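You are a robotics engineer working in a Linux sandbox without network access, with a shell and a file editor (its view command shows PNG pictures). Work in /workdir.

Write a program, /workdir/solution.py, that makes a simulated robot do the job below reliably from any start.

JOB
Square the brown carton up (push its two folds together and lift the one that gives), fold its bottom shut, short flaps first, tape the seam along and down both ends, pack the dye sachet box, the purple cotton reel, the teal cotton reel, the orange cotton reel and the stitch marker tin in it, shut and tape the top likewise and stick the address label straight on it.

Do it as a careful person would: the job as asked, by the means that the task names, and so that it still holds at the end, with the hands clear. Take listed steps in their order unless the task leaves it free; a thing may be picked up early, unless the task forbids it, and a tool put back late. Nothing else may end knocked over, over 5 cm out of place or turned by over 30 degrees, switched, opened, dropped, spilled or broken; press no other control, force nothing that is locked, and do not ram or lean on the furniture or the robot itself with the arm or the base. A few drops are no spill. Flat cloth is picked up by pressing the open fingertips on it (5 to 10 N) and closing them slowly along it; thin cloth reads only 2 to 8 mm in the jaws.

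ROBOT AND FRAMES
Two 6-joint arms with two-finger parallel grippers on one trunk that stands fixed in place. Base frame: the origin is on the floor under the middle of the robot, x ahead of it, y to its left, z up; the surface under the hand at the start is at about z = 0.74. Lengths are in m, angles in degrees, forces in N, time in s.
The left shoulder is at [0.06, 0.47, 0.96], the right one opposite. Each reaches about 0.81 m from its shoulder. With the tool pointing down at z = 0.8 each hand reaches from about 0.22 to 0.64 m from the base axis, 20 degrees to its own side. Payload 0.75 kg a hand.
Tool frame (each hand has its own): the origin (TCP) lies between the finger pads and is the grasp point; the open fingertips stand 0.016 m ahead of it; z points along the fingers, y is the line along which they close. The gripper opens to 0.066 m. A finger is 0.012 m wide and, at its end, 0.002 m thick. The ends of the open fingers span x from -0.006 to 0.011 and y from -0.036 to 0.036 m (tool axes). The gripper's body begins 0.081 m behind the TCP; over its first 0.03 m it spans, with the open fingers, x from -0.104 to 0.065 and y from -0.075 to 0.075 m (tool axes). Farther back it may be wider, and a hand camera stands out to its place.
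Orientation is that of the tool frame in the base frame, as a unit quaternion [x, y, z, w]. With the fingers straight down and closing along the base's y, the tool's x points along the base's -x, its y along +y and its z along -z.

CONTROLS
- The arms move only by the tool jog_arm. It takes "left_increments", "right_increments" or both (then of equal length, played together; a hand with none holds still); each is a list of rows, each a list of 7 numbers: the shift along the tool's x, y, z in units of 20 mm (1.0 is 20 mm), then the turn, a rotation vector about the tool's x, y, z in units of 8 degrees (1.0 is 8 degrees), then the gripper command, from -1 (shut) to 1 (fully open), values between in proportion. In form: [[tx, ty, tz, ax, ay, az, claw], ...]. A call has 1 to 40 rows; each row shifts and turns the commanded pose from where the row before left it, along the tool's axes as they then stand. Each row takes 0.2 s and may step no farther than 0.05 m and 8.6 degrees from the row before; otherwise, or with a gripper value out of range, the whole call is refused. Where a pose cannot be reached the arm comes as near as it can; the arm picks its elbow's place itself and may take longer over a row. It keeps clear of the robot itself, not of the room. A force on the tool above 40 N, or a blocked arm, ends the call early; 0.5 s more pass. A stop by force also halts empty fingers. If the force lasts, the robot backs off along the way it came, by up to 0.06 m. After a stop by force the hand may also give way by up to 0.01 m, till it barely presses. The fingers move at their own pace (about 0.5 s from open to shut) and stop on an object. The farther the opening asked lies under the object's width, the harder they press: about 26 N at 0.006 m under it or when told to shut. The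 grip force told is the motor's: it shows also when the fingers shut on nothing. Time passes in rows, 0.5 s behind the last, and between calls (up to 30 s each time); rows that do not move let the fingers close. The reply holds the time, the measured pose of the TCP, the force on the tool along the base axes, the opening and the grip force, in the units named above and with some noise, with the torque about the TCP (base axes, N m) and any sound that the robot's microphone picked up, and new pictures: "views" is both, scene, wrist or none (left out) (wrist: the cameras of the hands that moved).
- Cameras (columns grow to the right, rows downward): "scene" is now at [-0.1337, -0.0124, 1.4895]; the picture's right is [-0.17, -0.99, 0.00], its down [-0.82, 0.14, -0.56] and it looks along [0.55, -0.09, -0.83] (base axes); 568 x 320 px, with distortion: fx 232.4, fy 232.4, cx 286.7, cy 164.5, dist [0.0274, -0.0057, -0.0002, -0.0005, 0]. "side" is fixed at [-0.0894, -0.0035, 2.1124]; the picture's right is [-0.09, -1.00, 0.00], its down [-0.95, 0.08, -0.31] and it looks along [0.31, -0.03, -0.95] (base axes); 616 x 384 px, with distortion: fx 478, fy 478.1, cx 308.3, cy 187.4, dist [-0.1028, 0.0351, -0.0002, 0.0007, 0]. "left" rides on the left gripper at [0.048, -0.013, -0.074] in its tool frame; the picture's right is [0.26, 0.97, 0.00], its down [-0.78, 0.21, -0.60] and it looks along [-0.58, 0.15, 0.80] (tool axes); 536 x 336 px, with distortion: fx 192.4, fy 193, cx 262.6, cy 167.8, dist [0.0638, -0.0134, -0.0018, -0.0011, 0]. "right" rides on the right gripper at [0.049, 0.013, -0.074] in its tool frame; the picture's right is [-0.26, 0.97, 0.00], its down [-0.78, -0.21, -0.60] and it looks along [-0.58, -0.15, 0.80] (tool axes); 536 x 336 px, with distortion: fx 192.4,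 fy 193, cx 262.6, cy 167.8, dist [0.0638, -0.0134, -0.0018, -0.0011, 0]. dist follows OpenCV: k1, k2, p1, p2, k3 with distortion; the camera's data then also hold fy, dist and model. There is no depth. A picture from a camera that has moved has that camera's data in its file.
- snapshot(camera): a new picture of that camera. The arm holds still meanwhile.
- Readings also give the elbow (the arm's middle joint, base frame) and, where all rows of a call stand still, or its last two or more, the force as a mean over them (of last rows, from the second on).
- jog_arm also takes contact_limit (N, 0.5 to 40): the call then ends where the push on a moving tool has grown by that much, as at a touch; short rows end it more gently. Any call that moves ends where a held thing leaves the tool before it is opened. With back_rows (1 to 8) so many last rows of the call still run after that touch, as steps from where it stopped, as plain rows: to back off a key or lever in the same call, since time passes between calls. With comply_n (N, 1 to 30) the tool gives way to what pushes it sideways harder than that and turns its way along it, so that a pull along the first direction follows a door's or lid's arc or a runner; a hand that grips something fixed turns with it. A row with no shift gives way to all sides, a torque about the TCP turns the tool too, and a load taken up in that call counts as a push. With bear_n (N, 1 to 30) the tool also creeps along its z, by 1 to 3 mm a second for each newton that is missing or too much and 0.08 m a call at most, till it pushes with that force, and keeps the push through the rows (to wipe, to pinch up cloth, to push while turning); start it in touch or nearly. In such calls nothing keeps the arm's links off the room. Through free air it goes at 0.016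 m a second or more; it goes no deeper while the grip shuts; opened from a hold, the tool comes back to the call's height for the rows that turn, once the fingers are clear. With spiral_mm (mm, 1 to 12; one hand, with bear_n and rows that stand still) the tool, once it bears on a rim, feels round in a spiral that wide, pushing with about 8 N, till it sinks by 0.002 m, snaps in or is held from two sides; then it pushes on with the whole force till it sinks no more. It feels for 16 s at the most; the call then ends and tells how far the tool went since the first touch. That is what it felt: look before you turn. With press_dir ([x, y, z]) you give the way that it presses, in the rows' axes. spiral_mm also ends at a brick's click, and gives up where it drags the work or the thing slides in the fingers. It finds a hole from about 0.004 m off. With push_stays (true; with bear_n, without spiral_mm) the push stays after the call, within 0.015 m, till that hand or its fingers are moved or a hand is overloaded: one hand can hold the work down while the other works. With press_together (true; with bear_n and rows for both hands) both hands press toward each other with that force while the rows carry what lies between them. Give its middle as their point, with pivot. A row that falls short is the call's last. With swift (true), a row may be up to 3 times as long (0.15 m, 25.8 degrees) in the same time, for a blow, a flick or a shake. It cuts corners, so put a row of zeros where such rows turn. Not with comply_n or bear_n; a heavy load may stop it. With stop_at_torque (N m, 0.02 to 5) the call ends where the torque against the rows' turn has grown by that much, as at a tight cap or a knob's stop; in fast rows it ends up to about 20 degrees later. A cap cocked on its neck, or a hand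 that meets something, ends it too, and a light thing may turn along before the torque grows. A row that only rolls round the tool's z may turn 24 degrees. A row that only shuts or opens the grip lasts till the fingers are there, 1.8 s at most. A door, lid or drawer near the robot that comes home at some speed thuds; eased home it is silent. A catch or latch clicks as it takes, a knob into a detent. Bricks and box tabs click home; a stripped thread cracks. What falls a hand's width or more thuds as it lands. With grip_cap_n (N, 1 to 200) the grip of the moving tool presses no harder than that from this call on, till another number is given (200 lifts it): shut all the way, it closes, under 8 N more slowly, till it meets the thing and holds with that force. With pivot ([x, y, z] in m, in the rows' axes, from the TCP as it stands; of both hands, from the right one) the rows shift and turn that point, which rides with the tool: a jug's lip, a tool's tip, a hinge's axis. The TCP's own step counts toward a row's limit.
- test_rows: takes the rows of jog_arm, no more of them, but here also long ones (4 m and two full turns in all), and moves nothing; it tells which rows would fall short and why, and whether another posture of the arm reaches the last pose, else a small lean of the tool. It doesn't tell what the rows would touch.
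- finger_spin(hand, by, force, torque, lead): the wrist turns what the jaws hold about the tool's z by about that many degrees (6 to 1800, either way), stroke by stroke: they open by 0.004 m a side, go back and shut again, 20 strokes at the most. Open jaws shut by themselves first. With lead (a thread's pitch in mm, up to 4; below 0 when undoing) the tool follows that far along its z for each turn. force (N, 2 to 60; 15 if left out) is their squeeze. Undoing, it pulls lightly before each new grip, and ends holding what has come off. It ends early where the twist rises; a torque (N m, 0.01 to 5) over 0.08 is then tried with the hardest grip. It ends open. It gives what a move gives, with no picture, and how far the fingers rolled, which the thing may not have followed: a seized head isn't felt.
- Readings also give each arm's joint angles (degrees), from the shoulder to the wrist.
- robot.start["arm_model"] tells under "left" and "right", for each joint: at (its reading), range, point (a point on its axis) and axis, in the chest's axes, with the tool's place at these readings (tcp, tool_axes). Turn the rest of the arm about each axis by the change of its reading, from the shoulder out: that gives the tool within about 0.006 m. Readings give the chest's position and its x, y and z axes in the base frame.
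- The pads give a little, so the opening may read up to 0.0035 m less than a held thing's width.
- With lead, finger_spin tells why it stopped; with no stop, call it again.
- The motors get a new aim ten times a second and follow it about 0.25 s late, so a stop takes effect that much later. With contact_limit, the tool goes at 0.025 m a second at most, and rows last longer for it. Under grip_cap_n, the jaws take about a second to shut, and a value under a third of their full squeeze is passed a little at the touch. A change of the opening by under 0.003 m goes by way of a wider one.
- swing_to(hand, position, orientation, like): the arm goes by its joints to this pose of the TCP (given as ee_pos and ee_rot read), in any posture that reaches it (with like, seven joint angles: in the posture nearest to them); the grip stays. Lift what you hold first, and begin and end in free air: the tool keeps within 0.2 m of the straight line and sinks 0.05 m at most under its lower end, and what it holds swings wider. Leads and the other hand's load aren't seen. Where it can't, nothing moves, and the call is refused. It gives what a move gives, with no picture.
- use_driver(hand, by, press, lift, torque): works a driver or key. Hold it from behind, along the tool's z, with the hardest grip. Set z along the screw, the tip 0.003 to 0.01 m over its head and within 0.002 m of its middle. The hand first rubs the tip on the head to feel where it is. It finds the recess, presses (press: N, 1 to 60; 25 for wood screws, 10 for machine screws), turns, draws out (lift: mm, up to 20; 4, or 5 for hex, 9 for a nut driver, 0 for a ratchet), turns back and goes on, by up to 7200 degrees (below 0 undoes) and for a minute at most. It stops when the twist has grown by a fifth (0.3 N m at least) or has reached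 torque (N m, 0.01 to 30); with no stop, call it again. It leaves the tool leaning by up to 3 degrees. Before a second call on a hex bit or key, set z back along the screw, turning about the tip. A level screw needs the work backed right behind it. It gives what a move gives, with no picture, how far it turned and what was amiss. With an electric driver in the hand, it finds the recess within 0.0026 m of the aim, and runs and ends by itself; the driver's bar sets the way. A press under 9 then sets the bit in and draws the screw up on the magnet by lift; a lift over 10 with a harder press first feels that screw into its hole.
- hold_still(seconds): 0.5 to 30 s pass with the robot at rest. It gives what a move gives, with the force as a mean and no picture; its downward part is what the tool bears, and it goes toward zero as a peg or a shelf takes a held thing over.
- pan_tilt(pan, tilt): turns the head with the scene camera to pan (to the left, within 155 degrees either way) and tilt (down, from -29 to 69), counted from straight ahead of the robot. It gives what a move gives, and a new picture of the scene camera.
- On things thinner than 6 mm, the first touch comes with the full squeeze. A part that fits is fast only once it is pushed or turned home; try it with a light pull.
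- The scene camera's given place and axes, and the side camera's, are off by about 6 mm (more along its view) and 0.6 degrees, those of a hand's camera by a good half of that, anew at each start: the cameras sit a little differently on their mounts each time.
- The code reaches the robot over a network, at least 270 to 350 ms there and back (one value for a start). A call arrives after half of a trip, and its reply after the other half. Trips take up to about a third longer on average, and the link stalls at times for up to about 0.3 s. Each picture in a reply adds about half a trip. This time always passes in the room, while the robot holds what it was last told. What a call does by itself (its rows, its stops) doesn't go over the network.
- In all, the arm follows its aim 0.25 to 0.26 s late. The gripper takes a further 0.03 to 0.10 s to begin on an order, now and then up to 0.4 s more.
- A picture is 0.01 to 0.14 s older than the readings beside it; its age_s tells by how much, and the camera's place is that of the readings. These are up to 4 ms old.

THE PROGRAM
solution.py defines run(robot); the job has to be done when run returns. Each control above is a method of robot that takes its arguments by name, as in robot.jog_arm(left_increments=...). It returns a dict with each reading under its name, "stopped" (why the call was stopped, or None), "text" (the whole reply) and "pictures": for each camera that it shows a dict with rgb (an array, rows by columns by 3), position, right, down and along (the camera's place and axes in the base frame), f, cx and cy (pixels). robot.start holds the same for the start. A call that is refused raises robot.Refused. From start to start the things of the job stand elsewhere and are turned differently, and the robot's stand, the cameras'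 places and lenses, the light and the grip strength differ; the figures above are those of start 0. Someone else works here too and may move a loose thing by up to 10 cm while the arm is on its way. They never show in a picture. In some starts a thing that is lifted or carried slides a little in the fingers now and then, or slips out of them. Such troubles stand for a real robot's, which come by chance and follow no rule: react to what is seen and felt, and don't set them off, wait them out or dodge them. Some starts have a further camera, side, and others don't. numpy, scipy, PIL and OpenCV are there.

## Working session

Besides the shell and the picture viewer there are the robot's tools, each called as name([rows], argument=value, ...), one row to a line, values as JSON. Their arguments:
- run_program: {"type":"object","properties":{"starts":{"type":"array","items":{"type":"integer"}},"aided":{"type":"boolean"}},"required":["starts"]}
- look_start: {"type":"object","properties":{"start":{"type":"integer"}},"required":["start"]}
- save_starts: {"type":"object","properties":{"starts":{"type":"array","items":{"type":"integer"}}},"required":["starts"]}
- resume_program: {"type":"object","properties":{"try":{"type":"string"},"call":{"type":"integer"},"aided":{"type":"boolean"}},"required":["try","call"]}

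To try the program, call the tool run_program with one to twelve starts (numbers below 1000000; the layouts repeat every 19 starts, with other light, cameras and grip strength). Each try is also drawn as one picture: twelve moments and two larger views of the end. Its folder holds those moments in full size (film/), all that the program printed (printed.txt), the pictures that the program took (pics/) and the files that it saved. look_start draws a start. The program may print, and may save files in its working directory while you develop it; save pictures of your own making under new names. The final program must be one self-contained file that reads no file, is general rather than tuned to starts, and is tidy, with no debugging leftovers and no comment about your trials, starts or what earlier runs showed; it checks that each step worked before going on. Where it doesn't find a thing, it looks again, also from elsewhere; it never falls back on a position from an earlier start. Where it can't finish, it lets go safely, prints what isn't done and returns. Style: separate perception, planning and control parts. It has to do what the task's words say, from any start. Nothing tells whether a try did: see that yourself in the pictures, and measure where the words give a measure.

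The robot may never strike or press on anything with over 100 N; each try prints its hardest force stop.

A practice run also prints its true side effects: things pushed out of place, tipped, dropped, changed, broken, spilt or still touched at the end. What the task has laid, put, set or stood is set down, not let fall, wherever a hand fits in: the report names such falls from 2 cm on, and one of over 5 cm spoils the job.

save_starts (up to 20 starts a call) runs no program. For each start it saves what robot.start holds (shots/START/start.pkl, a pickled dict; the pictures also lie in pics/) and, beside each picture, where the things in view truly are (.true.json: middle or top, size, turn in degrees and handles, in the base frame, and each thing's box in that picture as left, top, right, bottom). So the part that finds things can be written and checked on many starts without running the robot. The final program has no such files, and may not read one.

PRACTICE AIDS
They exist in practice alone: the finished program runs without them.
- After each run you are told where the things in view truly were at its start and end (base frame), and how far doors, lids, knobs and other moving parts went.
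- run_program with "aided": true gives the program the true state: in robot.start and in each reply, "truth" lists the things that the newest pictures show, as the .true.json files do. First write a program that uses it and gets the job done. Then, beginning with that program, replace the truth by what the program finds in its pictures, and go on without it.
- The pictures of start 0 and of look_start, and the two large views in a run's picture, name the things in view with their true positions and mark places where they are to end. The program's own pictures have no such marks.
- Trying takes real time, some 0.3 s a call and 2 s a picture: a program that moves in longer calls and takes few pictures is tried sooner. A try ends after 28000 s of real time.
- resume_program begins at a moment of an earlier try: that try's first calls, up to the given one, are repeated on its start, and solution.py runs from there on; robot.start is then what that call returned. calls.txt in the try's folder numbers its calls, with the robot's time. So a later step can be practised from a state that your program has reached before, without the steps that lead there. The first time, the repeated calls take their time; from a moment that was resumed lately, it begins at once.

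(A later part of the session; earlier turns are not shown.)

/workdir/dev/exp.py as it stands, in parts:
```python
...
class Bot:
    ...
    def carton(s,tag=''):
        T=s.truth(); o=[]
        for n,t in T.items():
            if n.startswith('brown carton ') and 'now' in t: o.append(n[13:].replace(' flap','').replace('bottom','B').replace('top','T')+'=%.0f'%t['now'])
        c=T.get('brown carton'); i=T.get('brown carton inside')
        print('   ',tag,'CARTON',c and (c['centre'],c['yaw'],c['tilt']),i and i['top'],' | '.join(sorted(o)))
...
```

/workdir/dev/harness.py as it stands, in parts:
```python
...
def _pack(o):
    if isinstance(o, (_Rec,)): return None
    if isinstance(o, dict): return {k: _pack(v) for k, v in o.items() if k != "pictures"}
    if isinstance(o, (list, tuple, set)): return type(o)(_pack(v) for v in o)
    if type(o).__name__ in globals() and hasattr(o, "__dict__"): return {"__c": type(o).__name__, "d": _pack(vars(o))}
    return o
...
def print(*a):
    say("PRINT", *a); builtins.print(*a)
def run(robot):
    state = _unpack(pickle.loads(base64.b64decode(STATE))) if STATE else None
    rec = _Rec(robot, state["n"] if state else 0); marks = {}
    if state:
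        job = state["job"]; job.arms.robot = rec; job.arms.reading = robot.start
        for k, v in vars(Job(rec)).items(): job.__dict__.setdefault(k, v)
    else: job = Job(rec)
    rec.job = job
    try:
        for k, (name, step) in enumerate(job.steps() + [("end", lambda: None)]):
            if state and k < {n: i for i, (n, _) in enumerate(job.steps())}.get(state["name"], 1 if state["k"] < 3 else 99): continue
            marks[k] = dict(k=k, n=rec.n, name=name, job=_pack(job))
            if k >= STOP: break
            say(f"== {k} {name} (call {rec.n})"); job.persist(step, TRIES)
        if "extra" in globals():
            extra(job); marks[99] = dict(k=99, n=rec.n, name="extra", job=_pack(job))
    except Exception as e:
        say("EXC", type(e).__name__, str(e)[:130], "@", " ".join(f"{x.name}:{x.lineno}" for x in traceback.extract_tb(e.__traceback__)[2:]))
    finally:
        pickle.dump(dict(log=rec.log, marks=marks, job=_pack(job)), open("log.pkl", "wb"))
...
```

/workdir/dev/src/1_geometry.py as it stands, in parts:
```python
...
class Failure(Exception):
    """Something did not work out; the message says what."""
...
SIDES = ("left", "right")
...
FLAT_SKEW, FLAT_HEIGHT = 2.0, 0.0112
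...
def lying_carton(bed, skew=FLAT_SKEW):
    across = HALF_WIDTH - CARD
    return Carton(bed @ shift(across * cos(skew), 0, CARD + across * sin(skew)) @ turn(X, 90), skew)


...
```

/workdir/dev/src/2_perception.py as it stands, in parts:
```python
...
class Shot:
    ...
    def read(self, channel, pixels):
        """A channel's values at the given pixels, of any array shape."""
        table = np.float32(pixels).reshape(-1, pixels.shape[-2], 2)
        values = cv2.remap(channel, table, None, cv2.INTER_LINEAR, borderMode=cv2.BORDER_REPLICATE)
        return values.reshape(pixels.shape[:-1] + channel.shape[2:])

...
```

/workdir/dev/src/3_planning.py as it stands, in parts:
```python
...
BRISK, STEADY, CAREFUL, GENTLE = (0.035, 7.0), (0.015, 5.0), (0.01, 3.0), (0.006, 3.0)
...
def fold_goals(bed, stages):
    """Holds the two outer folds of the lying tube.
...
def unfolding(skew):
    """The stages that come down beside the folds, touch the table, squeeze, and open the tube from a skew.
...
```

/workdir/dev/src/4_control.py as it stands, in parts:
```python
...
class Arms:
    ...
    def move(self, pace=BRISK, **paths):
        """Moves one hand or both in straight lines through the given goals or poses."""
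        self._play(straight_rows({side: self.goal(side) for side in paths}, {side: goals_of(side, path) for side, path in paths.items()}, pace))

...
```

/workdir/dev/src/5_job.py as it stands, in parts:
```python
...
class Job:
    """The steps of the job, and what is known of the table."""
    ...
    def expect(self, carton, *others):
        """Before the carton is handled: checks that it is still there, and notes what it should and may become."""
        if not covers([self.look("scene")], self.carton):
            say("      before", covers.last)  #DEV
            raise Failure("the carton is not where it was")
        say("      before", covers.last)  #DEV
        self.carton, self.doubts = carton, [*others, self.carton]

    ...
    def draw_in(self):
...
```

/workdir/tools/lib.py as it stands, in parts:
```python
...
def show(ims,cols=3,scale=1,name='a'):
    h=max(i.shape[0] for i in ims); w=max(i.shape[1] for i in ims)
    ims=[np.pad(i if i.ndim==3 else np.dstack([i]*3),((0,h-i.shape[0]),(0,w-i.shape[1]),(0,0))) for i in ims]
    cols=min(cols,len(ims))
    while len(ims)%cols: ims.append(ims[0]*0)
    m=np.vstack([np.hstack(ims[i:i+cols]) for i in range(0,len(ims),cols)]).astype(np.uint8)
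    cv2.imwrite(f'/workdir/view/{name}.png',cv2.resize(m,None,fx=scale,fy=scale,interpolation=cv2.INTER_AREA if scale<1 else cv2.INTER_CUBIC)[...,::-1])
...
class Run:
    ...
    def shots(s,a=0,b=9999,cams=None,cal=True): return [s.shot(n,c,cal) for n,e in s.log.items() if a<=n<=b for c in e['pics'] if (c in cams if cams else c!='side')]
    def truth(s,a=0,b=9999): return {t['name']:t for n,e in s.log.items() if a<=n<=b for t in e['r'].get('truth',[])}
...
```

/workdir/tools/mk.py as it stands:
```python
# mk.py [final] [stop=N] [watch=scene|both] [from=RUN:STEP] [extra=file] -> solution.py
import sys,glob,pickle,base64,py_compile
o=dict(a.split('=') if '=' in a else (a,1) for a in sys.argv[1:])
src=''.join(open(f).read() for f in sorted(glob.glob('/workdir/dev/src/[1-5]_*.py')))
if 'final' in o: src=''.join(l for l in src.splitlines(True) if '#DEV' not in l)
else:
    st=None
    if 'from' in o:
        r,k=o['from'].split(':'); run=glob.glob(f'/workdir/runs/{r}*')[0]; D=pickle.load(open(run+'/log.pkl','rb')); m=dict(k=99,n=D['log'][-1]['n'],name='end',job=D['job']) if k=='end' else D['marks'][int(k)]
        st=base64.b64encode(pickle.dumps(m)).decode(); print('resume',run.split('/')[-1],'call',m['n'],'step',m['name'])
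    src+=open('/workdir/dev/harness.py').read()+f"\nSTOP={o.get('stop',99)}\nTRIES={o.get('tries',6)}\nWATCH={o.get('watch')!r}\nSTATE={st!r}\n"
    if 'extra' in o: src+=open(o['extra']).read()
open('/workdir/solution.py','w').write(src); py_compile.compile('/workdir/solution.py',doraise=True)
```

View /workdir/runs/101_start115/film.png

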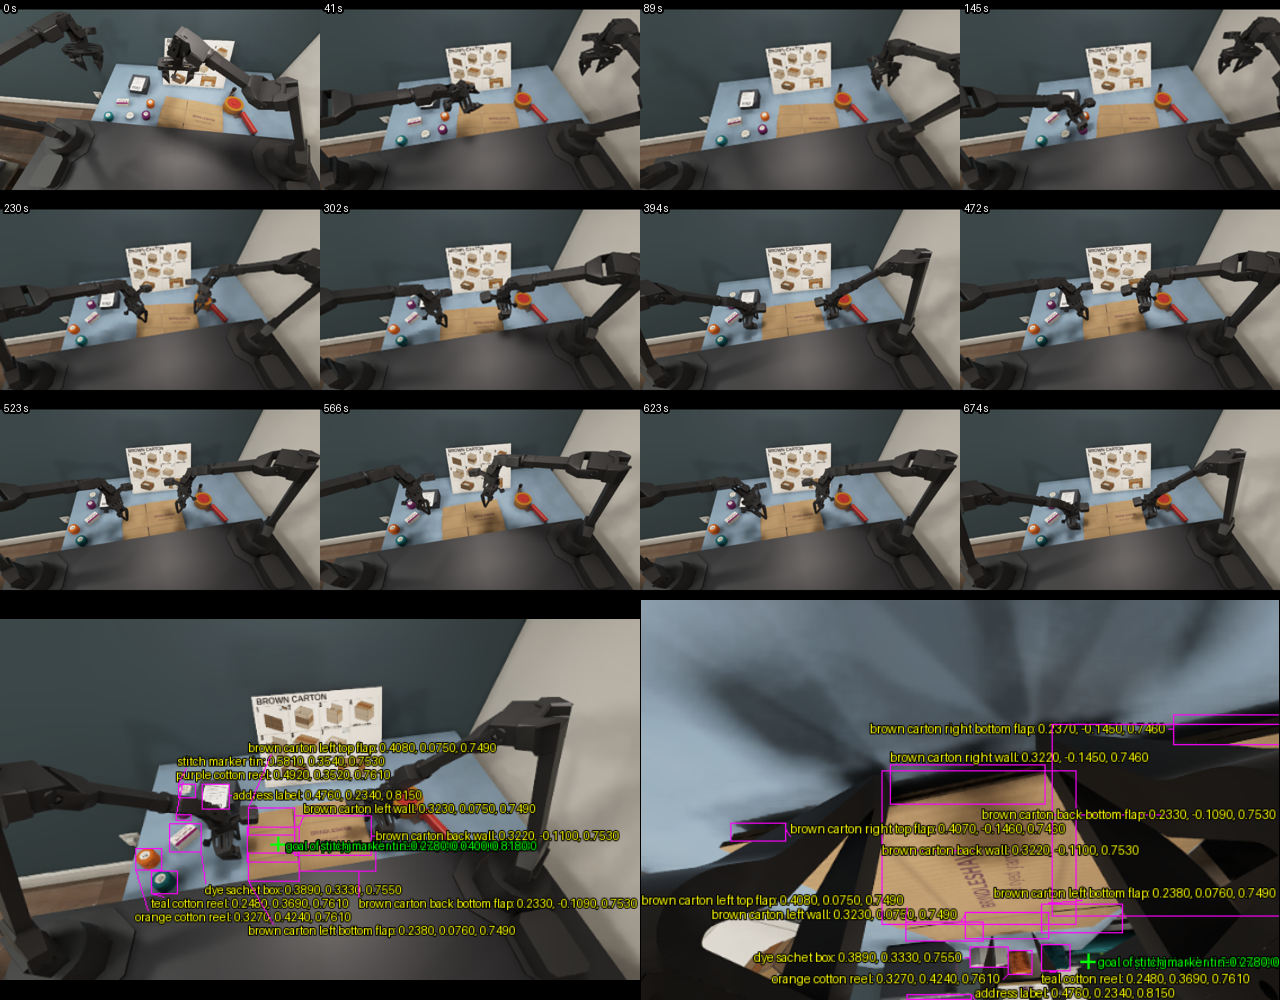

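```bash
cd /workdir; grep -v "lane\|confirm in\|>> roller\|before in\|None 0\|snap\|pick\|take:\|set_down\|put_back" runs/101_start115/log.txt | cut -c1-250 | sed -n '25,85p'; sed -n 205,236p dev/src/3_planning.py
```

```text
   carton [ 0.3015 -0.1185  0.7455] -99.1 1.9 [0. 0. 0. 0.]
115 t245 approach:2086 jog_ | r [ 0.315 -0.156  0.839] e[0 2 1] r0.7 o0.0000
116 t247 approach:2087 jog_ | r [ 0.314 -0.156  0.784] e[-2  2  1] r0.3 o0.0000
117 t248 approach:2088 jog_ | r [ 0.317 -0.16   0.783] e[ 2 -2  0] r0.3 o0.0000
118 t249 approach:2088 jog_ | r [ 0.314 -0.157  0.782] e[-2  1 -1] r0.2 o0.0000
120 t251 drag:2361 jog_ | r [ 0.313 -0.158  0.768] e[-2  0 -1] r0.1 o0.0000
121 t252 drag:2361 jog_ | r [ 0.313 -0.158  0.769] e[-3  0  1] r0.1 o0.0000
122 t253 drag:2361 jog_ | r [ 0.313 -0.157  0.771] e[-2  1  3] r0.1 o0.0000
      touch r 1.9
123 t260 drag:2362 jog_ | r [ 0.345 -0.07   0.781] e[0 2 1] r0.4 o0.0000
124 t261 drag:2363 jog_ | r [ 0.345 -0.07   0.839] e[0 2 1] r0.6 o0.0000
125 t263 look_at:2225 jog_ | l [0.298 0.582 1.061] e[-2  2  1] r0.2 | r [ 0.345 -0.07   0.84 ] e[0 2 2] r0.6
   carton [ 0.3521 -0.0333  0.7464] -123.6 2.6 [0. 0. 0. 0.]
132 t282 approach:2086 jog_ | r [0.373 0.076 0.84 ] e[-3  1  0] r0.4 o0.0000
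133 t284 approach:2087 jog_ | r [0.374 0.076 0.783] e[-2  2  0] r0.4 o0.0000
135 t286 drag:2361 jog_ | r [0.374 0.077 0.769] e[-2  2  1] r0.4 o0.0000
136 t287 drag:2361 jog_ | r [0.374 0.076 0.769] e[-2  1  1] r0.3 o0.0000
137 t288 drag:2361 jog_ | r [0.374 0.077 0.771] e[-2  2  3] r0.4 o0.0000
      touch r 2.0
138 t295 drag:2362 jog_ | r [0.254 0.078 0.779] e[-2  0 -1] r0.5 o0.0000
139 t297 drag:2363 jog_ | r [0.256 0.08  0.843] e[0 3 3] r0.5 o0.0000
140 t298 look_at:2225 jog_ | l [0.297 0.579 1.058] e[-3 -1 -2] r0.4 | r [0.256 0.081 0.846] e[0 3 7] r0.7
   carton [ 0.2859 -0.0208  0.7461] -96.7 2.3 [0. 0. 0. 0.]
147 t317 approach:2086 jog_ | r [ 0.256 -0.052  0.838] e[-1  2 -1] r0.4 o0.0000
148 t318 approach:2087 jog_ | r [ 0.256 -0.053  0.782] e[-1  1 -1] r0.3 o0.0000
150 t320 drag:2361 jog_ | r [ 0.255 -0.053  0.769] e[-2  1  1] r0.1 o0.0000
151 t322 drag:2361 jog_ | r [ 0.255 -0.053  0.77 ] e[-2  2  2] r0.3 o0.0000
152 t323 drag:2361 jog_ | r [ 0.255 -0.052  0.773] e[-2  2  5] r0.3 o0.0000
      touch r 3.5
153 t327 drag:2362 jog_ | r [ 0.302 -0.071  0.783] e[2 1 3] r0.2 o0.0000
154 t329 drag:2363 jog_ | r [ 0.302 -0.072  0.841] e[2 0 2] r0.7 o0.0000
155 t330 look_at:2225 jog_ | l [0.298 0.578 1.06 ] e[-2 -2  0] r0.1 | r [ 0.302 -0.071  0.843] e[2 0 4] r0.7
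   carton [ 0.3223 -0.0325  0.7456] -91.6 2.0 [0. 0. 0. 0.]
161 t344 approach:2086 jog_ | l [0.328 0.177 0.815] e[ 0  0 -2] r0.3 | r [ 0.316 -0.24   0.816] e[ 0  2 -1] r0.2
162 t346 approach:2087 jog_ | l [0.328 0.177 0.765] e[ 0  0 -2] r0.2 | r [ 0.316 -0.242  0.766] e[-1  1  0] r0.3
164 t348 square:2383 jog_ | l [0.328 0.177 0.756] e[ 0  0 -1] r0.3 | r [ 0.315 -0.242  0.756] e[-1  0 -1] r0.5
165 t349 square:2383 jog_ | l [0.328 0.178 0.755] e[ 0  0 -2] r0.3 | r [ 0.315 -0.242  0.756] e[-2  0 -1] r0.5
166 t350 square:2383 jog_ | l [0.328 0.178 0.758] e[0 1 1] r0.3 | r [ 0.315 -0.242  0.758] e[-1  0  1] r0.5
      touch l -0.1 r 0.0
167 t352 square:2384 jog_ | l [0.33  0.174 0.758] e[ 3 15  1] r5.0 F[ 2 -1  6] T0.32 | r [ 0.317 -0.223  0.76 ] e[0 1 0] r0.3 F[ 0  0 -1] T0.29
    TEXT stopped in row 6 (left hand): the force on the tool passed its limit at 40 N (the readings are from after the stop); the commanded pose is now the measured one
168 t353 square:2384 swin | l [0.329 0.174 0.758] e[-1  0  0] r0.3
169 t354 square:2384 swin | r [ 0.317 -0.223  0.76 ] e[0 0 0] r0.1
PRINT Trying again: stopped in row 6 (left hand): the force on the tool passed its limit at 40 N (the readings are from after the stop).
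   @ erect:2410 square:2384 move:1914
170 t356 let_go:2099 jog_ | l [0.33  0.174 0.758] e[-1  0  0] r0.3
171 t359 let_go:2103 jog_ | l [0.332 0.178 0.853] e[1 0 1] r0.2
174 t368 look_at:2225 jog_ | l [0.301 0.581 1.06 ] e[1 1 0] r0.3 | r [ 0.302 -0.579  1.06 ] e[2 1 0] r0.4
   carton [ 0.3222 -0.0295  0.746 ] -91.8 2.3 [0. 0. 0. 0.]
179 t380 look_at:2225 jog_ | l [0.282 0.173 0.972] e[ 3 -2  2] r0.2 | r [ 0.278 -0.109  0.969] e[-1  2 -1] r0.4
   carton [ 0.3229 -0.0296  0.7458] -91.8 2.1 [0. 0. 0. 0.]
185 t392 approach:2086 jog_ | l [0.33  0.18  0.816] e[ 1  0 -1] r0.3 | r [ 0.315 -0.238  0.817] e[-1  1  0] r0.2
186 t394 approach:2087 jog_ | l [0.331 0.179 0.767] e[ 2 -1  1] r0.1 | r [ 0.316 -0.239  0.766] e[0 0 0] r0.2
188 t396 square:2383 jog_ | l [0.331 0.179 0.759] e[ 2 -1  1] r0.3 | r [ 0.316 -0.24   0.757] e[ 0 -1  0] r0.4
189 t397 square:2383 jog_ | l [0.331 0.179 0.759] e[2 0 2] r0.3 | r [ 0.316 -0.24   0.756] e[ 0 -1 -1] r0.4
190 t398 square:2383 jog_ | l [0.331 0.18  0.758] e[2 0 1] r0.3 | r [ 0.316 -0.24   0.758] e[0 0 1] r0.2
191 t399 square:2383 jog_ | l [0.332 0.18  0.76 ] e[2 0 3] r0.5
      touch l -0.2 r 0.1
192 t401 square:2384 jog_ | l [0.332 0.164 0.757] e[3 2 0] r0.6 F[-1 13  8] T0.38 | r [ 0.315 -0.217  0.76 ] e[-1  4  0] r0.6 F[ -3 -12   5] T0.19
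193 t408 square:2385 jog_ | l [0.337 0.186 0.758] e[  10   85 -145] r53.7 F[-4  4  2] T0.17 | r [ 0.33  -0.183  0.869] e[   9 -111  -31] r12.6 F[ 5  4 -2] T0.27
    TEXT stopped in row 31 (right hand): the force on the tool passed its limit at 40 N (the readings are from after the stop); the commanded pose is now the measured one
    points = grid(np.linspace(-0.11, 0.11, 23), np.linspace(-0.04, 0.04, 17), (0,))
    turning = np.cross(Z, points) / gyration**2
    lack, ease = np.radians(heading(wanted)) - turning @ origin(wanted), weight**-2 + length(turning)**2
    best = np.argmin(np.abs(lack) / np.sqrt(ease) + 0.02 * length(points))
    way = origin(wanted) + turning[best] * lack[best] / ease[best]
    return middle @ shift(*points[best]), middle @ placed(*way, np.degrees(turning[best] @ way)) @ inverse(middle)


def sliding_goals(start, goal, above, opening):
    """The right hand comes from above, presses on the carton and draws a frame on its top from start to goal.

    Returns the goals of the approach, the touch, the drag and the way up.
    """
    def goal_at(frame, height, force, drag=0.0):
        press = press_goal(frame, height * Z, -X, 14, force)
        return replace(press, push=press.push + drag * unit(origin(goal) - origin(start)), opening=opening)

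    return ([goal_at(start, above, 0), goal_at(start, 0.015, 0)], [goal_at(start, 0, 0)],
            [goal_at(start, 0, 10), goal_at(start, 0, 10, 5), goal_at(goal, 0, 10, 5), goal_at(goal, 0, 10), goal_at(goal, 0.012, 0)],
            [goal_at(goal, above, 0)])


def fold_goals(bed, stages):
    """Holds the two outer folds of the lying tube.

    A stage gives the skew, how far the lower long wall is raised about the fold that stays on the
    table, the left hand's tilt, the squeeze, and how far the hands stay out from and above the folds.
    The left hand bears on the table; the right one stays nearly upright, or its fold would slide up the fingers.
    """
    def goal_at(end, skew, raised, tilt, force, gap=0.0, lift=0.0):
        pivot = np.array([HALF_LENGTH - CARD, 0, CARD])
        folds = {-1: pivot + 2 * (HALF_LENGTH - CARD) * (sin(raised) * Z - cos(raised) * X),
```

```bash
cd /workdir; grep "square:\|stopped in\|touch l" runs/101_start115/log.txt | grep -v "2383\|swin\|PRINT\|@" | cut -c1-200 | sed -n '5,40p'; cat tools/lib.py | head -60; python3 - <<'E'
exec(open('/workdir/tools/lib.py').read())
r=Run('101_start115')
for s in SIDES: print(s, np.round(r.job.arms.hands[s].offsets,2))
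for n in (166,167,191,192,193):
    e=r.log[n]['r']; print(n, e['left_joint angles'] if 'left_joint angles' in e else [k for k in e], e['left_elbow'], e['left_wrist_force'])
print(r.truth(155,160).keys())
E
```

```text
192 t401 square:2384 jog_ | l [0.332 0.164 0.757] e[3 2 0] r0.6 F[-1 13  8] T0.38 | r [ 0.315 -0.217  0.76 ] e[-1  4  0] r0.6 F[ -3 -12   5] T0.19
193 t408 square:2385 jog_ | l [0.337 0.186 0.758] e[  10   85 -145] r53.7 F[-4  4  2] T0.17 | r [ 0.33  -0.183  0.869] e[   9 -111  -31] r12.6 F[ 5  4 -2] T0.27
    TEXT stopped in row 31 (right hand): the force on the tool passed its limit at 40 N (the readings are from after the stop); the commanded pose is now the measured one
      touch l -0.3 r -0.1
235 t489 square:2384 jog_ | l [0.329 0.172 0.758] e[ 3 16  1] r5.6 F[0 0 5] T0.36 | r [ 0.327 -0.227  0.759] e[1 1 0] r0.3 F[2 2 0] T0.06
    TEXT stopped in row 6 (left hand): the force on the tool passed its limit at 40 N (the readings are from after the stop); the commanded pose is now the measured one
      touch l -0.0 r -0.2
264 t542 square:2384 jog_ | l [0.33  0.175 0.758] e[ 2 15  1] r4.9 F[ 1 -2  6] T0.33 | r [ 0.328 -0.224  0.759] e[1 0 0] r0.4 F[ 2  2 -2] T0.17
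    TEXT stopped in row 6 (left hand): the force on the tool passed its limit at 40 N (the readings are from after the stop); the commanded pose is now the measured one
      touch l -0.3 r 0.0
291 t593 square:2384 jog_ | l [0.333 0.17  0.758] e[4 7 1] r2.7 F[ 2 -5  0] T0.44 | r [ 0.326 -0.215  0.761] e[0 5 2] r0.5 F[2 2 1] T0.19
    TEXT stopped in row 8 (left hand): the force on the tool passed its limit at 40 N (the readings are from after the stop); the commanded pose is now the measured one
      touch l -0.2 r 0.1
331 t672 square:2384 jog_ | l [0.331 0.167 0.758] e[ 2 15  1] r4.7 F[ 0 -1  6] T0.37 | r [ 0.325 -0.232  0.76 ] e[ 1 -1  1] r0.1 F[ 3  3 -1] T0.22
    TEXT stopped in row 6 (left hand): the force on the tool passed its limit at 40 N (the readings are from after the stop); the commanded pose is now the measured one
# shared by the offline tools: the program's parts, and access to recorded runs
import sys,glob,os,pickle,json,time
for _f in sorted(glob.glob('/workdir/dev/src/[1-5]_*.py')): exec(compile(open(_f).read(),_f,'exec'))
say=print
np.set_printoptions(precision=4,suppress=True,linewidth=200)
def truth_of(s):
    T={}
    for f in glob.glob(f'/workdir/shots/{s}/pics/*.true.json'):
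        for t in json.load(open(f))['things']: T[t['name']]=t
    return T
def readpose(r,h):
    p=shift(*r[h+'_ee_pos']); p[:3,:3]=Rotation.from_quat(r[h+'_ee_rot']).as_matrix(); return p
def show(ims,cols=3,scale=1,name='a'):
    h=max(i.shape[0] for i in ims); w=max(i.shape[1] for i in ims)
    ims=[np.pad(i if i.ndim==3 else np.dstack([i]*3),((0,h-i.shape[0]),(0,w-i.shape[1]),(0,0))) for i in ims]
    cols=min(cols,len(ims))
    while len(ims)%cols: ims.append(ims[0]*0)
    m=np.vstack([np.hstack(ims[i:i+cols]) for i in range(0,len(ims),cols)]).astype(np.uint8)
    cv2.imwrite(f'/workdir/view/{name}.png',cv2.resize(m,None,fx=scale,fy=scale,interpolation=cv2.INTER_AREA if scale<1 else cv2.INTER_CUBIC)[...,::-1])
def draw(shot,boxes,k=1,im=None,col=(0,255,0)):
    if im is None: im=cv2.resize(shot.rgb,None,fx=k,fy=k,interpolation=cv2.INTER_CUBIC)
    i,l,a=edge_points(boxes,0.004); P=place_points(boxes,i,l); P=P[shot.shows(P)]
    for u in (shot.project(P)+0.5)*k: im[int(u[1]),int(u[0])]=col
    return im
def _unpack(o):
    if isinstance(o, dict) and "__c" in o:
        x = object.__new__(globals()[o["__c"]]); x.__dict__.update(_unpack(o["d"])); return x
    if isinstance(o, dict): return {k: _unpack(v) for k, v in o.items()}
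    if isinstance(o, (list, tuple, set)): return type(o)(_unpack(v) for v in o)
    return o
class Run:
    def __init__(s,name='-'):
        s.dir=sorted(glob.glob('/workdir/runs/*'))[-1] if name=='-' else name if '/' in name else sorted(glob.glob(f'/workdir/runs/{name}*'))[0]
        d=pickle.load(open(s.dir+'/log.pkl','rb')); s.log={e['n']:e for e in d['log']}; s.marks=d['marks']; s.job=_unpack(d['job']); s.name=s.dir.split('/')[-1]
        last=next((e['r'] for e in s.log.values() if 'left_ee_pos' in e['r']),{})
        for e in s.log.values(): last=e['r']=dict({k:v for k,v in last.items() if k!='truth'},**e['r'])
    def at(s,k): return _unpack(s.marks[k]['job'])
    def shot(s,n,c=None,cal=True):
        e=s.log[n]; c=c or next(iter(e['pics'])); p=dict(e['pics'][c]); p['rgb']=cv2.imdecode(np.frombuffer(p['rgb'],np.uint8),1)
        x=Shot(c,p,joints_for(c,readpose(e['r'],c)) if c in SIDES else None); x.n=n
        return s.job.calibration.correct(x) if cal and c!='side' else x
    def shots(s,a=0,b=9999,cams=None,cal=True): return [s.shot(n,c,cal) for n,e in s.log.items() if a<=n<=b for c in e['pics'] if (c in cams if cams else c!='side')]
    def truth(s,a=0,b=9999): return {t['name']:t for n,e in s.log.items() if a<=n<=b for t in e['r'].get('truth',[])}
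def true_gun(T,G0):
    g=T.get("red tape gun")
    if not g: return None
    d=np.array(g["handles"][0])-g["centre"]
    def res(x):
        G=spin(x)@G0
        return np.r_[(G[:3,:3]@[-0.0934,-0.017,0]-d)*1000,np.degrees(np.arccos(np.clip(G[2,2],-1,1)))-g["tilt"],wrap(heading(G)-g["yaw"])*np.hypot(G[0,0],G[1,0])*0.5]
    G=spin(least_squares(res,np.zeros(3)+0.1).x)@G0; G[:3,3]=g["centre"]; return G
def hand_at(R,n,h): return tool_pose(h,joints_for(h,readpose(R.log[n]['r'],h))+R.job.calibration.offsets[h])
def recalibrate(R):
    """Calibration from the run's survey pictures with the present code."""
    n=R.marks[1]['n'] if 1 in R.marks else 43; S=R.shots(0,min(n,43),cal=False); C=Calibration(); C.balance(S[:1])
    flat=search_carton([C.correct(S[0])],lying_carton(placed(0.35,-0.1,TABLE,-90)),0.25,range(-40,41,4))
    S=R.shots(0,min(n,43),cal=False); C.balance(S); carton,m=C.solve(S,flat); R.job.calibration=C; return carton,S,m
def grown(box, margin): return replace(box, half=box.half + margin)
left [ 0.13  0.2  -0.25  1.61 -2.28 -2.27]
right [ 1.77  0.26  0.18 -6.05 -1.53  1.41]
166 [42.1, 27.6, 0.0, 117.7, 21.6, 29.5, -67.2] [0.2019, 0.3409, 1.1979] [-2.6, 2.9, 10.8]
167 [42.2, 28.2, 0.0, 116.0, 20.1, 31.7, -60.7] [0.204, 0.3389, 1.1961] [1.7, -1.2, 5.6]
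191 [41.4, 27.7, 0.0, 117.6, 22.1, 29.6, -68.0] [0.2041, 0.343, 1.1981] [0.4, 1.3, 12.1]
192 [43.2, 29.1, 0.0, 114.7, 20.3, 31.1, -64.3] [0.2039, 0.335, 1.1929] [-0.9, 13.3, 7.6]
193 [30.6, 29.3, 0.0, 126.3, 81.4, 33.3, -133.9] [0.231, 0.3689, 1.1919] [-3.9, 3.9, 2.1]
dict_keys(['brown carton', 'dye sachet box', 'brown carton inside', 'purple cotton reel', 'teal cotton reel', 'orange cotton reel', 'stitch marker tin', 'address label', 'brown carton back wall', 'brown carton back bottom flap', 'brown carton right wall', 'brown carton right bottom flap', 'brown carton back top flap', 'brown carton right top flap', 'brown carton front bottom flap', 'brown carton left wall', 'brown carton left bottom flap', 'brown carton left top flap', 'red tape gun'])
```

```bash
cd /workdir; python3 - <<'E'
exec(open('/workdir/tools/lib.py').read())
r=Run('101_start115')
for n in (166,167,168,235,291,193): print(n, r.log[n]['r']['text'][:900].replace('\n',' | ') if n in (167,193) else '')
T=r.truth(155,167)
for k,t in T.items():
    if 'carton' not in k or k=='brown carton': print(k,t.get('centre'),t.get('size'),t.get('yaw'))
ims=[s.rgb for s in r.shots(156,178)]
print([(s.n,s.camera) for s in r.shots(156,178)])
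show(ims[:6],3)
E
grep -n "GENTLE\b.*=\|STEADY.*=" dev/src/*.py | head -3; sed -n 1,75p dev/src/3_planning.py
```

```text
166 
167 time_s: 352.2 | left_ee_pos: [0.3241, 0.1816, 0.7573] | left_ee_rot: [0.679, 0.727, -0.091, 0.05] | left_wrist_force: [1.7, -1.2, 5.6] | left_wrist_torque: [0.26, -0.16, 0.1] | left_opening: 0.0648 | left_grasp_force: 0.2 | left_joint angles: [42.2, 28.2, 0.0, 116.0, 20.1, 31.7, -60.7] | left_elbow: [0.204, 0.3389, 1.1961] | right_ee_pos: [0.3192, -0.2222, 0.7638] | right_ee_rot: [-0.653, 0.744, 0.111, 0.089] | right_wrist_force: [0.0, -0.3, -1.0] | right_wrist_torque: [0.05, -0.21, -0.19] | right_opening: 0.0659 | right_grasp_force: 0.1 | right_joint angles: [36.2, 22.8, 0.0, 126.5, 33.4, 25.2, -76.1] | right_elbow: [0.1979, -0.369, 1.2133] | left joints allow a turn about the tool's z of: [110.0, -230.0] | right joints allow a turn about the tool's z of: [250.0, -100.0] | chest position: [-0.0002, 0.0001, 0.9601] | chest axes: [[1.0, 0.0, 0.0002], [0.0, 1.0, 0.0], [-0.0002, 0.0, 1.0]] | head pan, tilt: [-10.1, 51.9] | stops so f
168 
235 
291 
193 time_s: 408.5 | left_ee_pos: [0.329, 0.185, 0.7603] | left_ee_rot: [0.672, 0.668, -0.242, 0.21] | left_wrist_force: [-3.9, 3.9, 2.1] | left_wrist_torque: [-0.16, -0.05, 0.05] | left_opening: 0.0655 | left_grasp_force: 0.0 | left_joint angles: [30.6, 29.3, 0.0, 126.3, 81.4, 33.3, -133.9] | left_elbow: [0.231, 0.3689, 1.1919] | right_ee_pos: [0.3279, -0.1802, 0.8746] | right_ee_rot: [-0.67, 0.729, 0.119, 0.074] | right_wrist_force: [5.2, 3.5, -1.8] | right_wrist_torque: [0.19, -0.1, -0.17] | right_opening: 0.0659 | right_grasp_force: 0.0 | right_joint angles: [40.2, 12.0, 0.0, 113.7, 19.0, 47.9, -56.9] | right_elbow: [0.1519, -0.3919, 1.241] | left joints allow a turn about the tool's z of: [40.0,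 -310.0] | right joints allow a turn about the tool's z of: [230.0, -110.0] | chest position: [-0.0001, 0.0001, 0.9601] | chest axes: [[1.0, 0.0, 0.0001], [0.0, 1.0, 0.0], [-0.0001, 0.0, 1.0]] | head pan, tilt: [-10.1, 51.9] | stops so far:
brown carton [0.32, 0.049, 0.742] [0.22, 0.101, 0.004] -91.0
dye sachet box [0.389, 0.333, 0.755] [0.075, 0.04, 0.03] 135.0
purple cotton reel [0.492, 0.352, 0.761] [0.049, 0.049, 0.042] -141.0
teal cotton reel [0.248, 0.369, 0.761] [0.049, 0.049, 0.042] 143.0
orange cotton reel [0.327, 0.424, 0.761] [0.049, 0.049, 0.042] 114.0
stitch marker tin [0.581, 0.354, 0.753] [0.049, 0.049, 0.026] -179.0
address label [0.476, 0.234, 0.815] [0.076, 0.114, 0.0] -94.0
red tape gun [0.362, -0.387, 0.769] [0.307, 0.125, 0.058] 18.0
dev/src/3_planning.py:8:BRISK, STEADY, CAREFUL, GENTLE = (0.035, 7.0), (0.015, 5.0), (0.01, 3.0), (0.006, 3.0)
dev/src/5_job.py:92:                    arms.move(STEADY, **{side: shift(z=0.08) @ arms.goal(side).pose @ shift(z=-back)})
dev/src/5_job.py:271:        arms.move(STEADY, **{side: grasp @ shift(z=-0.045)})


# ======================================================================================
# Planning
# ======================================================================================

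# The longest step and the largest turn of one row.
BRISK, STEADY, CAREFUL, GENTLE = (0.035, 7.0), (0.015, 5.0), (0.01, 3.0), (0.006, 3.0)
DOWN = aimed((0, 0, 0), -Z, -X)
HOVER = 0.11
HOME = {side: shift(0.3, 0.58 * OUTWARD[side], 1.06) @ DOWN for side in SIDES}


@dataclass(frozen=True)
class Goal:
    """A TCP pose, the force to exert there at a point of the tool frame, and the opening.

    An opening of None keeps the one before.
    """
    pose: np.ndarray
    push: np.ndarray = field(default_factory=lambda: np.zeros(3))
    contact: np.ndarray = field(default_factory=lambda: np.zeros(3))
    opening: float | None = None

    def within(self, frame):
        """The goal in the base frame, if it is given in this frame."""
        return replace(self, pose=frame @ self.pose, push=frame[:3, :3] @ self.push)


@dataclass(frozen=True)
class Load:
    """A held thing: its weight, and its centre and outline in the tool frame."""
    weight: float
    centre: np.ndarray
    points: np.ndarray

    def bulk(self, pose):
        """Small blocks on the outline, with the tool at a pose."""
        return [Box(pose @ shift(*point), np.full(3, 0.012)) for point in self.points]


# ---- Paths ---------------------------------------------------------------------------

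def path_margin(side, poses):
    """The least joint margin along a path; negative also where a joint would have to wrap round."""
    joints = np.array([joints_for(side, pose) for pose in poses])
    if len(joints) > 1 and np.abs(np.diff(joints, axis=0)).max() > 180:
        return -180.0
    return min(joint_margin(row) for row in joints)


def check_path(side, poses, start_joints):
    """Raises unless the arm can follow the poses; it may come back from beyond its range."""
    allowed = min(0.0, joint_margin(start_joints) - 1)
    if path_margin(side, poses) < allowed or np.abs(joints_for(side, poses[0]) - start_joints).max() > 180:
        raise Unreachable(f"the {side} arm cannot reach {np.round(origin(poses[-1]), 2)}")


def goals_of(side, path):
    """A goal or a pose, or a list of them, as a list of goals."""
    goals = [goal if isinstance(goal, Goal) else Goal(goal) for goal in (path if isinstance(path, list) else [path])]
    return [replace(goal, pose=within_reach(side, goal.pose)) for goal in goals]


def straight_rows(starts, paths, pace):
    """One goal per row along straight lines; the hands pass their goals together."""
    rows = {side: [] for side in paths}
    now = dict(starts)
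    for index in range(max(map(len, paths.values()))):
        ends = {}
        for side, path in paths.items():
            end = path[min(index, len(path) - 1)]
            ends[side] = replace(end, opening=now[side].opening) if end.opening is None else end
        count = int(max(max(*np.divide(apart(now[side].pose, end.pose), pace), length(end.push - now[side].push) / 3)
                        for side, end in ends.items())) + 1Traceback (most recent call last):
  File "<stdin>", line 8, in <module>
AttributeError: 'Shot' object has no attribute 'camera'
```

View /workdir/view/a.png

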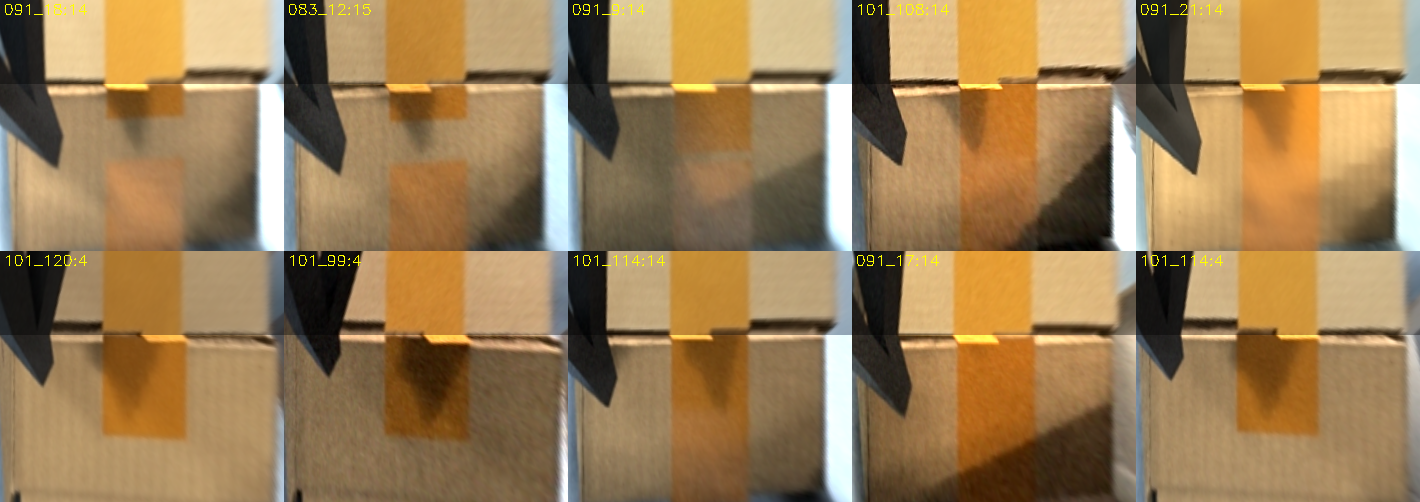

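```bash
cd /workdir; python3 - <<'E'
exec(open('/workdir/tools/lib.py').read())
r=Run('101_start115')
for n in (167,193,235,291,331): print(n, r.log[n]['r']['text'][880:].replace('\n',' | '))
for n in (164,165,166,167,188,189,190,191,192,233,234,235,290,291): 
    e=r.log[n]['r']; print(n, e['left_joint angles'], e['left_wrist_force'], e['left_wrist_torque'], e['left_opening'], e['left_grasp_force'])
print({k:m['n'] for k,m in r.marks.items()})
E
tail -3 runs/101_start115/calls.txt | cut -c1-200; sed -n 165,169p runs/101_start115/calls.txt | cut -c1-300
```

```text
167 .1, 51.9] | stops so far: 1, the hardest at 40 N | stopped in row 6 (left hand): the force on the tool passed its limit at 40 N (the readings are from after the stop); the commanded pose is now the measured one
193  51.9] | stops so far: 2, the hardest at 40 N | stopped in row 31 (right hand): the force on the tool passed its limit at 40 N (the readings are from after the stop); the commanded pose is now the measured one
235 .9] | stops so far: 3, the hardest at 40 N | stopped in row 6 (left hand): the force on the tool passed its limit at 40 N (the readings are from after the stop); the commanded pose is now the measured one
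291 , 51.9] | stops so far: 5, the hardest at 40 N | stopped in row 8 (left hand): the force on the tool passed its limit at 40 N (the readings are from after the stop); the commanded pose is now the measured one
331 0.1, 51.9] | stops so far: 6, the hardest at 40 N | stopped in row 6 (left hand): the force on the tool passed its limit at 40 N (the readings are from after the stop); the commanded pose is now the measured one
164 [42.2, 27.2, 0.0, 117.7, 21.1, 29.9, -66.6] [0.7, -0.3, 3.8] [0.17, 0.21, -0.16] 0.0652 0.0
165 [42.2, 27.6, 0.0, 117.7, 21.4, 29.5, -67.0] [-0.5, 0.7, 6.8] [0.16, 0.34, -0.18] 0.0652 0.1
166 [42.1, 27.6, 0.0, 117.7, 21.6, 29.5, -67.2] [-2.6, 2.9, 10.8] [0.24, 0.43, -0.2] 0.0652 0.4
167 [42.2, 28.2, 0.0, 116.0, 20.1, 31.7, -60.7] [1.7, -1.2, 5.6] [0.26, -0.16, 0.1] 0.0648 0.2
188 [41.5, 26.9, 0.0, 117.5, 21.3, 30.6, -67.4] [1.9, -2.1, 3.5] [0.19, 0.19, -0.11] 0.0659 0.2
189 [41.5, 27.2, 0.0, 117.6, 21.6, 30.2, -67.7] [1.2, -2.1, 3.0] [0.16, 0.24, -0.13] 0.0659 0.0
190 [41.5, 27.7, 0.0, 117.6, 21.8, 29.8, -67.9] [-0.1, 1.1, 7.8] [0.21, 0.09, -0.1] 0.0659 0.1
191 [41.4, 27.7, 0.0, 117.6, 22.1, 29.6, -68.0] [0.4, 1.3, 12.1] [0.3, -0.05, 0.01] 0.0652 0.0
192 [43.2, 29.1, 0.0, 114.7, 20.3, 31.1, -64.3] [-0.9, 13.3, 7.6] [0.28, 0.24, -0.08] 0.0659 0.1
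233 [42.7, 27.6, 0.0, 117.8, 20.9, 29.2, -64.3] [-0.7, 1.3, 4.5] [0.16, 0.17, -0.09] 0.0659 0.1
234 [42.6, 27.6, 0.0, 117.8, 21.1, 29.1, -64.4] [-5.5, 5.0, 14.1] [0.32, -0.13, 0.04] 0.0652 0.0
235 [42.8, 28.3, 0.0, 115.8, 19.3, 31.5, -57.3] [0.4, -0.5, 5.3] [0.18, -0.19, 0.24] 0.0648 0.0
290 [41.5, 27.5, 0.0, 118.2, 22.1, 29.2, -66.6] [-3.7, 3.8, 13.7] [0.29, -0.13, 0.06] 0.0652 0.0
291 [42.6, 28.6, 0.0, 115.4, 20.0, 31.1, -61.2] [1.5, -5.4, -0.2] [-0.2, -0.38, -0.07] 0.0659 0.1
{0: 0, 1: 43}
331 672.2 s jog_arm
332 673.2 s swing_to
333 674.3 s swing_to
165 349.2 s jog_arm
166 350.2 s jog_arm
167 352.2 s jog_arm
168 353.2 s swing_to
169 354.3 s swing_to
```

```bash
cd /workdir; cat > dev/x_sq.py <<'E'
def _square(self):
    global CALL_ROWS, WATCH
    self.draw_in()
    arms, bed = self.arms, self.carton.bed()
    approach, touch, squeeze, bend = (fold_goals(bed, part) for part in unfolding(self.carton.skew if self.carton.skew > 6 else FLAT_SKEW))
    self.approach(approach)
    self.expect(*(lying_carton(bed, skew) for skew in (82, 62, 42, 22)))
    self.arms.robot.marks[50] = dict(k=1, n=self.arms.robot.n, name="square the carton and stand it on its top", job=_pack(self))
    arms.touch(**touch)
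    CALL_ROWS, WATCH = 2, "wrist"
    arms.move(GENTLE, **squeeze)
    CALL_ROWS = 5
    arms.move(GENTLE, **bend)
    raise Failure("enough")
Job.square = _square
E
sed -i 's/rec = _Rec(robot, state\["n"\] if state else 0); marks = {}/rec = _Rec(robot, state["n"] if state else 0); marks = rec.marks = {}/' dev/harness.py
python3 tools/mk.py from=101_start115:1 extra=dev/x_sq.py stop=2 tries=1
```

```text
resume 101_start115 call 43 step square the carton and stand it on its top
```

resume_program(try="101_start115", call=43, aided=true)

```text
start 115: the program ran to its end; ended at 268 s after 99 calls; force stops 1, the hardest at 40 N; side effects: none; picture: runs/106_start115/film.png
truly, at the start (base frame, m): brown carton middle [0.309, -0.041, 0.742], turned -99.0 degrees; dye sachet box middle [0.361, 0.315, 0.755], turned 94.0 degrees; brown carton inside top [0.265, -0.034, 0.818], turned -99.0 degrees; purple cotton reel middle [0.276, 0.151, 0.761], turned -111.0 degrees; teal cotton reel middle [0.248, 0.369, 0.761], turned 143.0 degrees; orange cotton reel middle [0.364, 0.137, 0.761], turned 84.0 degrees; stitch marker tin middle [0.268, 0.247, 0.753], turned 105.0 degrees; address label middle [0.476, 0.234, 0.815], turned -94.0 degrees; brown carton left wall middle [0.315, -0.006, 0.748], turned to 2.0 degrees (shut 90.0, open 0.0); brown carton left bottom flap middle [0.231, 0.007, 0.748], turned to 0.0 degrees (shut 90.0, open 0.0); brown carton front bottom flap middle [0.222, -0.028, 0.742], turned to 0.0 degrees (shut 90.0, open 0.0); brown carton left top flap middle [0.399, -0.019, 0.748], turned to 0.0 degrees (shut 90.0, open 0.0); brown carton front top flap middle [0.397, -0.054, 0.742], turned to 0.0 degrees (shut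 90.0, open 0.0); brown carton back wall middle [0.287, -0.189, 0.751], turned to 178.0 degrees (shut 90.0, open 0.0); brown carton back bottom flap middle [0.199, -0.176, 0.751], turned to 0.0 degrees (shut 90.0, open 0.0); label feeder middle [0.502, 0.232, 0.777], turned -94.0 degrees
truly, at the end (base frame, m): brown carton middle [0.324, 0.044, 0.742], turned -91.0 degrees; dye sachet box middle [0.389, 0.333, 0.755], turned 134.0 degrees; brown carton inside top [0.279, 0.044, 0.818], turned -91.0 degrees; purple cotton reel middle [0.493, 0.352, 0.761], turned -141.0 degrees; teal cotton reel middle [0.248, 0.369, 0.761], turned 143.0 degrees; orange cotton reel middle [0.328, 0.424, 0.761], turned 115.0 degrees; stitch marker tin middle [0.582, 0.355, 0.753], turned -179.0 degrees; address label middle [0.476, 0.234, 0.815], turned -94.0 degrees; brown carton right wall middle [0.32, -0.142, 0.744], turned to 2.0 degrees (shut 90.0, open 0.0); brown carton left wall middle [0.325, 0.079, 0.748], turned to 2.0 degrees (shut 90.0, open 0.0); brown carton right bottom flap middle [0.235, -0.14, 0.744], turned to -0.0 degrees (shut 90.0, open 0.0); brown carton back wall middle [0.321, -0.106, 0.751], turned to 178.0 degrees (shut 90.0, open 0.0); brown carton right top flap middle [0.405, -0.143, 0.744], turned to 0.0 degrees (shut 90.0, open 0.0); brown carton left bottom flap middle [0.24, 0.08, 0.748], turned to 0.0 degrees (shut 90.0, open 0.0); brown carton left top flap middle [0.41, 0.077, 0.748], turned to 0.0 degrees (shut 90.0, open 0.0); brown carton back bottom flap middle [0.232, -0.105, 0.751], turned to 0.0 degrees (shut 90.0, open 0.0)
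truly, parts that move: brown carton left wall turns from 90 (shut) to 0 (open) degrees: 2 at the start, 2 to 2 on the way, 2 at the end; brown carton left bottom flap turns from 90 (shut) to 0 (open) degrees: 0 at the start, 0 to 0 on the way, 0 at the end; brown carton front bottom flap turns from 90 (shut) to 0 (open) degrees: 0 at the start, 0 to 0.1 on the way, 0.1 at the end; brown carton left top flap turns from 90 (shut) to 0 (open) degrees: 0 at the start, 0 to 0 on the way, 0 at the end; brown carton front top flap turns from 90 (shut) to 0 (open) degrees: 0 at the start, 0 to 0.1 on the way, 0.1 at the end; brown carton back wall turns from 90 (shut) to 0 (open) degrees: 178 at the start, 178 to 178 on the way, 178 at the end; brown carton back bottom flap turns from 90 (shut) to 0 (open) degrees: 0 at the start, 0 to 0 on the way, 0 at the end; brown carton back top flap turns from 90 (shut) to 0 (open) degrees: 0 at the start, 0 to 0 on the way, 0 at the end
```

```bash
cd /workdir; python3 - <<'E'
exec(open('/workdir/tools/lib.py').read())
r=Run('106')
n0=r.marks[50]['n']
for n in range(n0,max(r.log)+1):
    e=r.log[n]['r']; T={t['name']:t for t in e.get('truth',[])}
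    print(n, r.log[n]['name'][:4], e['left_ee_pos'], e['left_joint angles'][4:], e['left_wrist_force'], e['left_wrist_torque'], e['left_opening'],'|', e['right_ee_pos'][1:], e['right_wrist_force'], (e.get('stopped') or '')[:30], T.get('brown carton',{}).get('centre'), [t['now'] for k,t in T.items() if k.endswith('left wall')])
E
```

```text
135 snap [0.3257, 0.1802, 0.7637] [20.8, 31.4, -66.3] [1.3, 0.3, 1.7] [-0.09, -0.28, 0.0] 0.0652 | [-0.2441, 0.7698] [-0.4, -0.3, 5.0]  [0.324, 0.044, 0.742] [2.0]
136 jog_ [0.3245, 0.1807, 0.7597] [21.2, 31.2, -66.6] [0.0, 0.2, 3.9] [0.18, 0.21, -0.14] 0.0652 | [-0.2442, 0.7648] [-0.6, 0.2, 4.6]  [0.324, 0.044, 0.742] [2.0]
137 jog_ [0.3244, 0.1807, 0.7567] [21.5, 30.7, -67.0] [1.4, 0.6, 4.1] [0.2, 0.21, -0.12] 0.0652 | [-0.2444, 0.7619] [-0.7, -0.2, 4.2]  [0.324, 0.044, 0.742] [2.0]
138 jog_ [0.3247, 0.1806, 0.7564] [21.6, 30.5, -67.0] [-0.2, 1.6, 8.0] [0.25, 0.03, -0.01] 0.0644 | [-0.2445, 0.7613] [-3.3, -1.8, 11.6]  [0.324, 0.044, 0.742] [2.0]
139 jog_ [0.3252, 0.1796, 0.7563] [21.3, 30.6, -65.1] [-10.9, 13.8, 12.3] [0.01, -0.58, 0.41] 0.0641 | [-0.2348, 0.7631] [-5.4, -4.3, 2.6]  [0.324, 0.044, 0.742] [2.0]
140 jog_ [0.3258, 0.1778, 0.7572] [19.9, 32.3, -60.7] [-0.4, 1.5, 5.8] [0.04, -0.48, 0.27] 0.0644 | [-0.2261, 0.7636] [-0.9, -0.5, -1.2] stopped in row 2 (left hand):  [0.324, 0.044, 0.742] [2.0]
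141 swin [0.3252, 0.1778, 0.7573] [20.2, 32.4, -60.9] [-2.2, 2.0, -0.6] [-0.01, -0.39, 0.03] 0.0659 | [-0.2261, 0.7637] [-0.2, 0.7, -2.1]  [0.324, 0.044, 0.742] [2.0]
142 swin [0.3256, 0.1783, 0.7574] [19.6, 32.4, -60.4] [2.2, -1.6, -2.2] [0.05, 0.21, 0.03] 0.063 | [-0.226, 0.7638] [4.5, 2.7, -2.0]  [0.324, 0.044, 0.742] [2.0]
```

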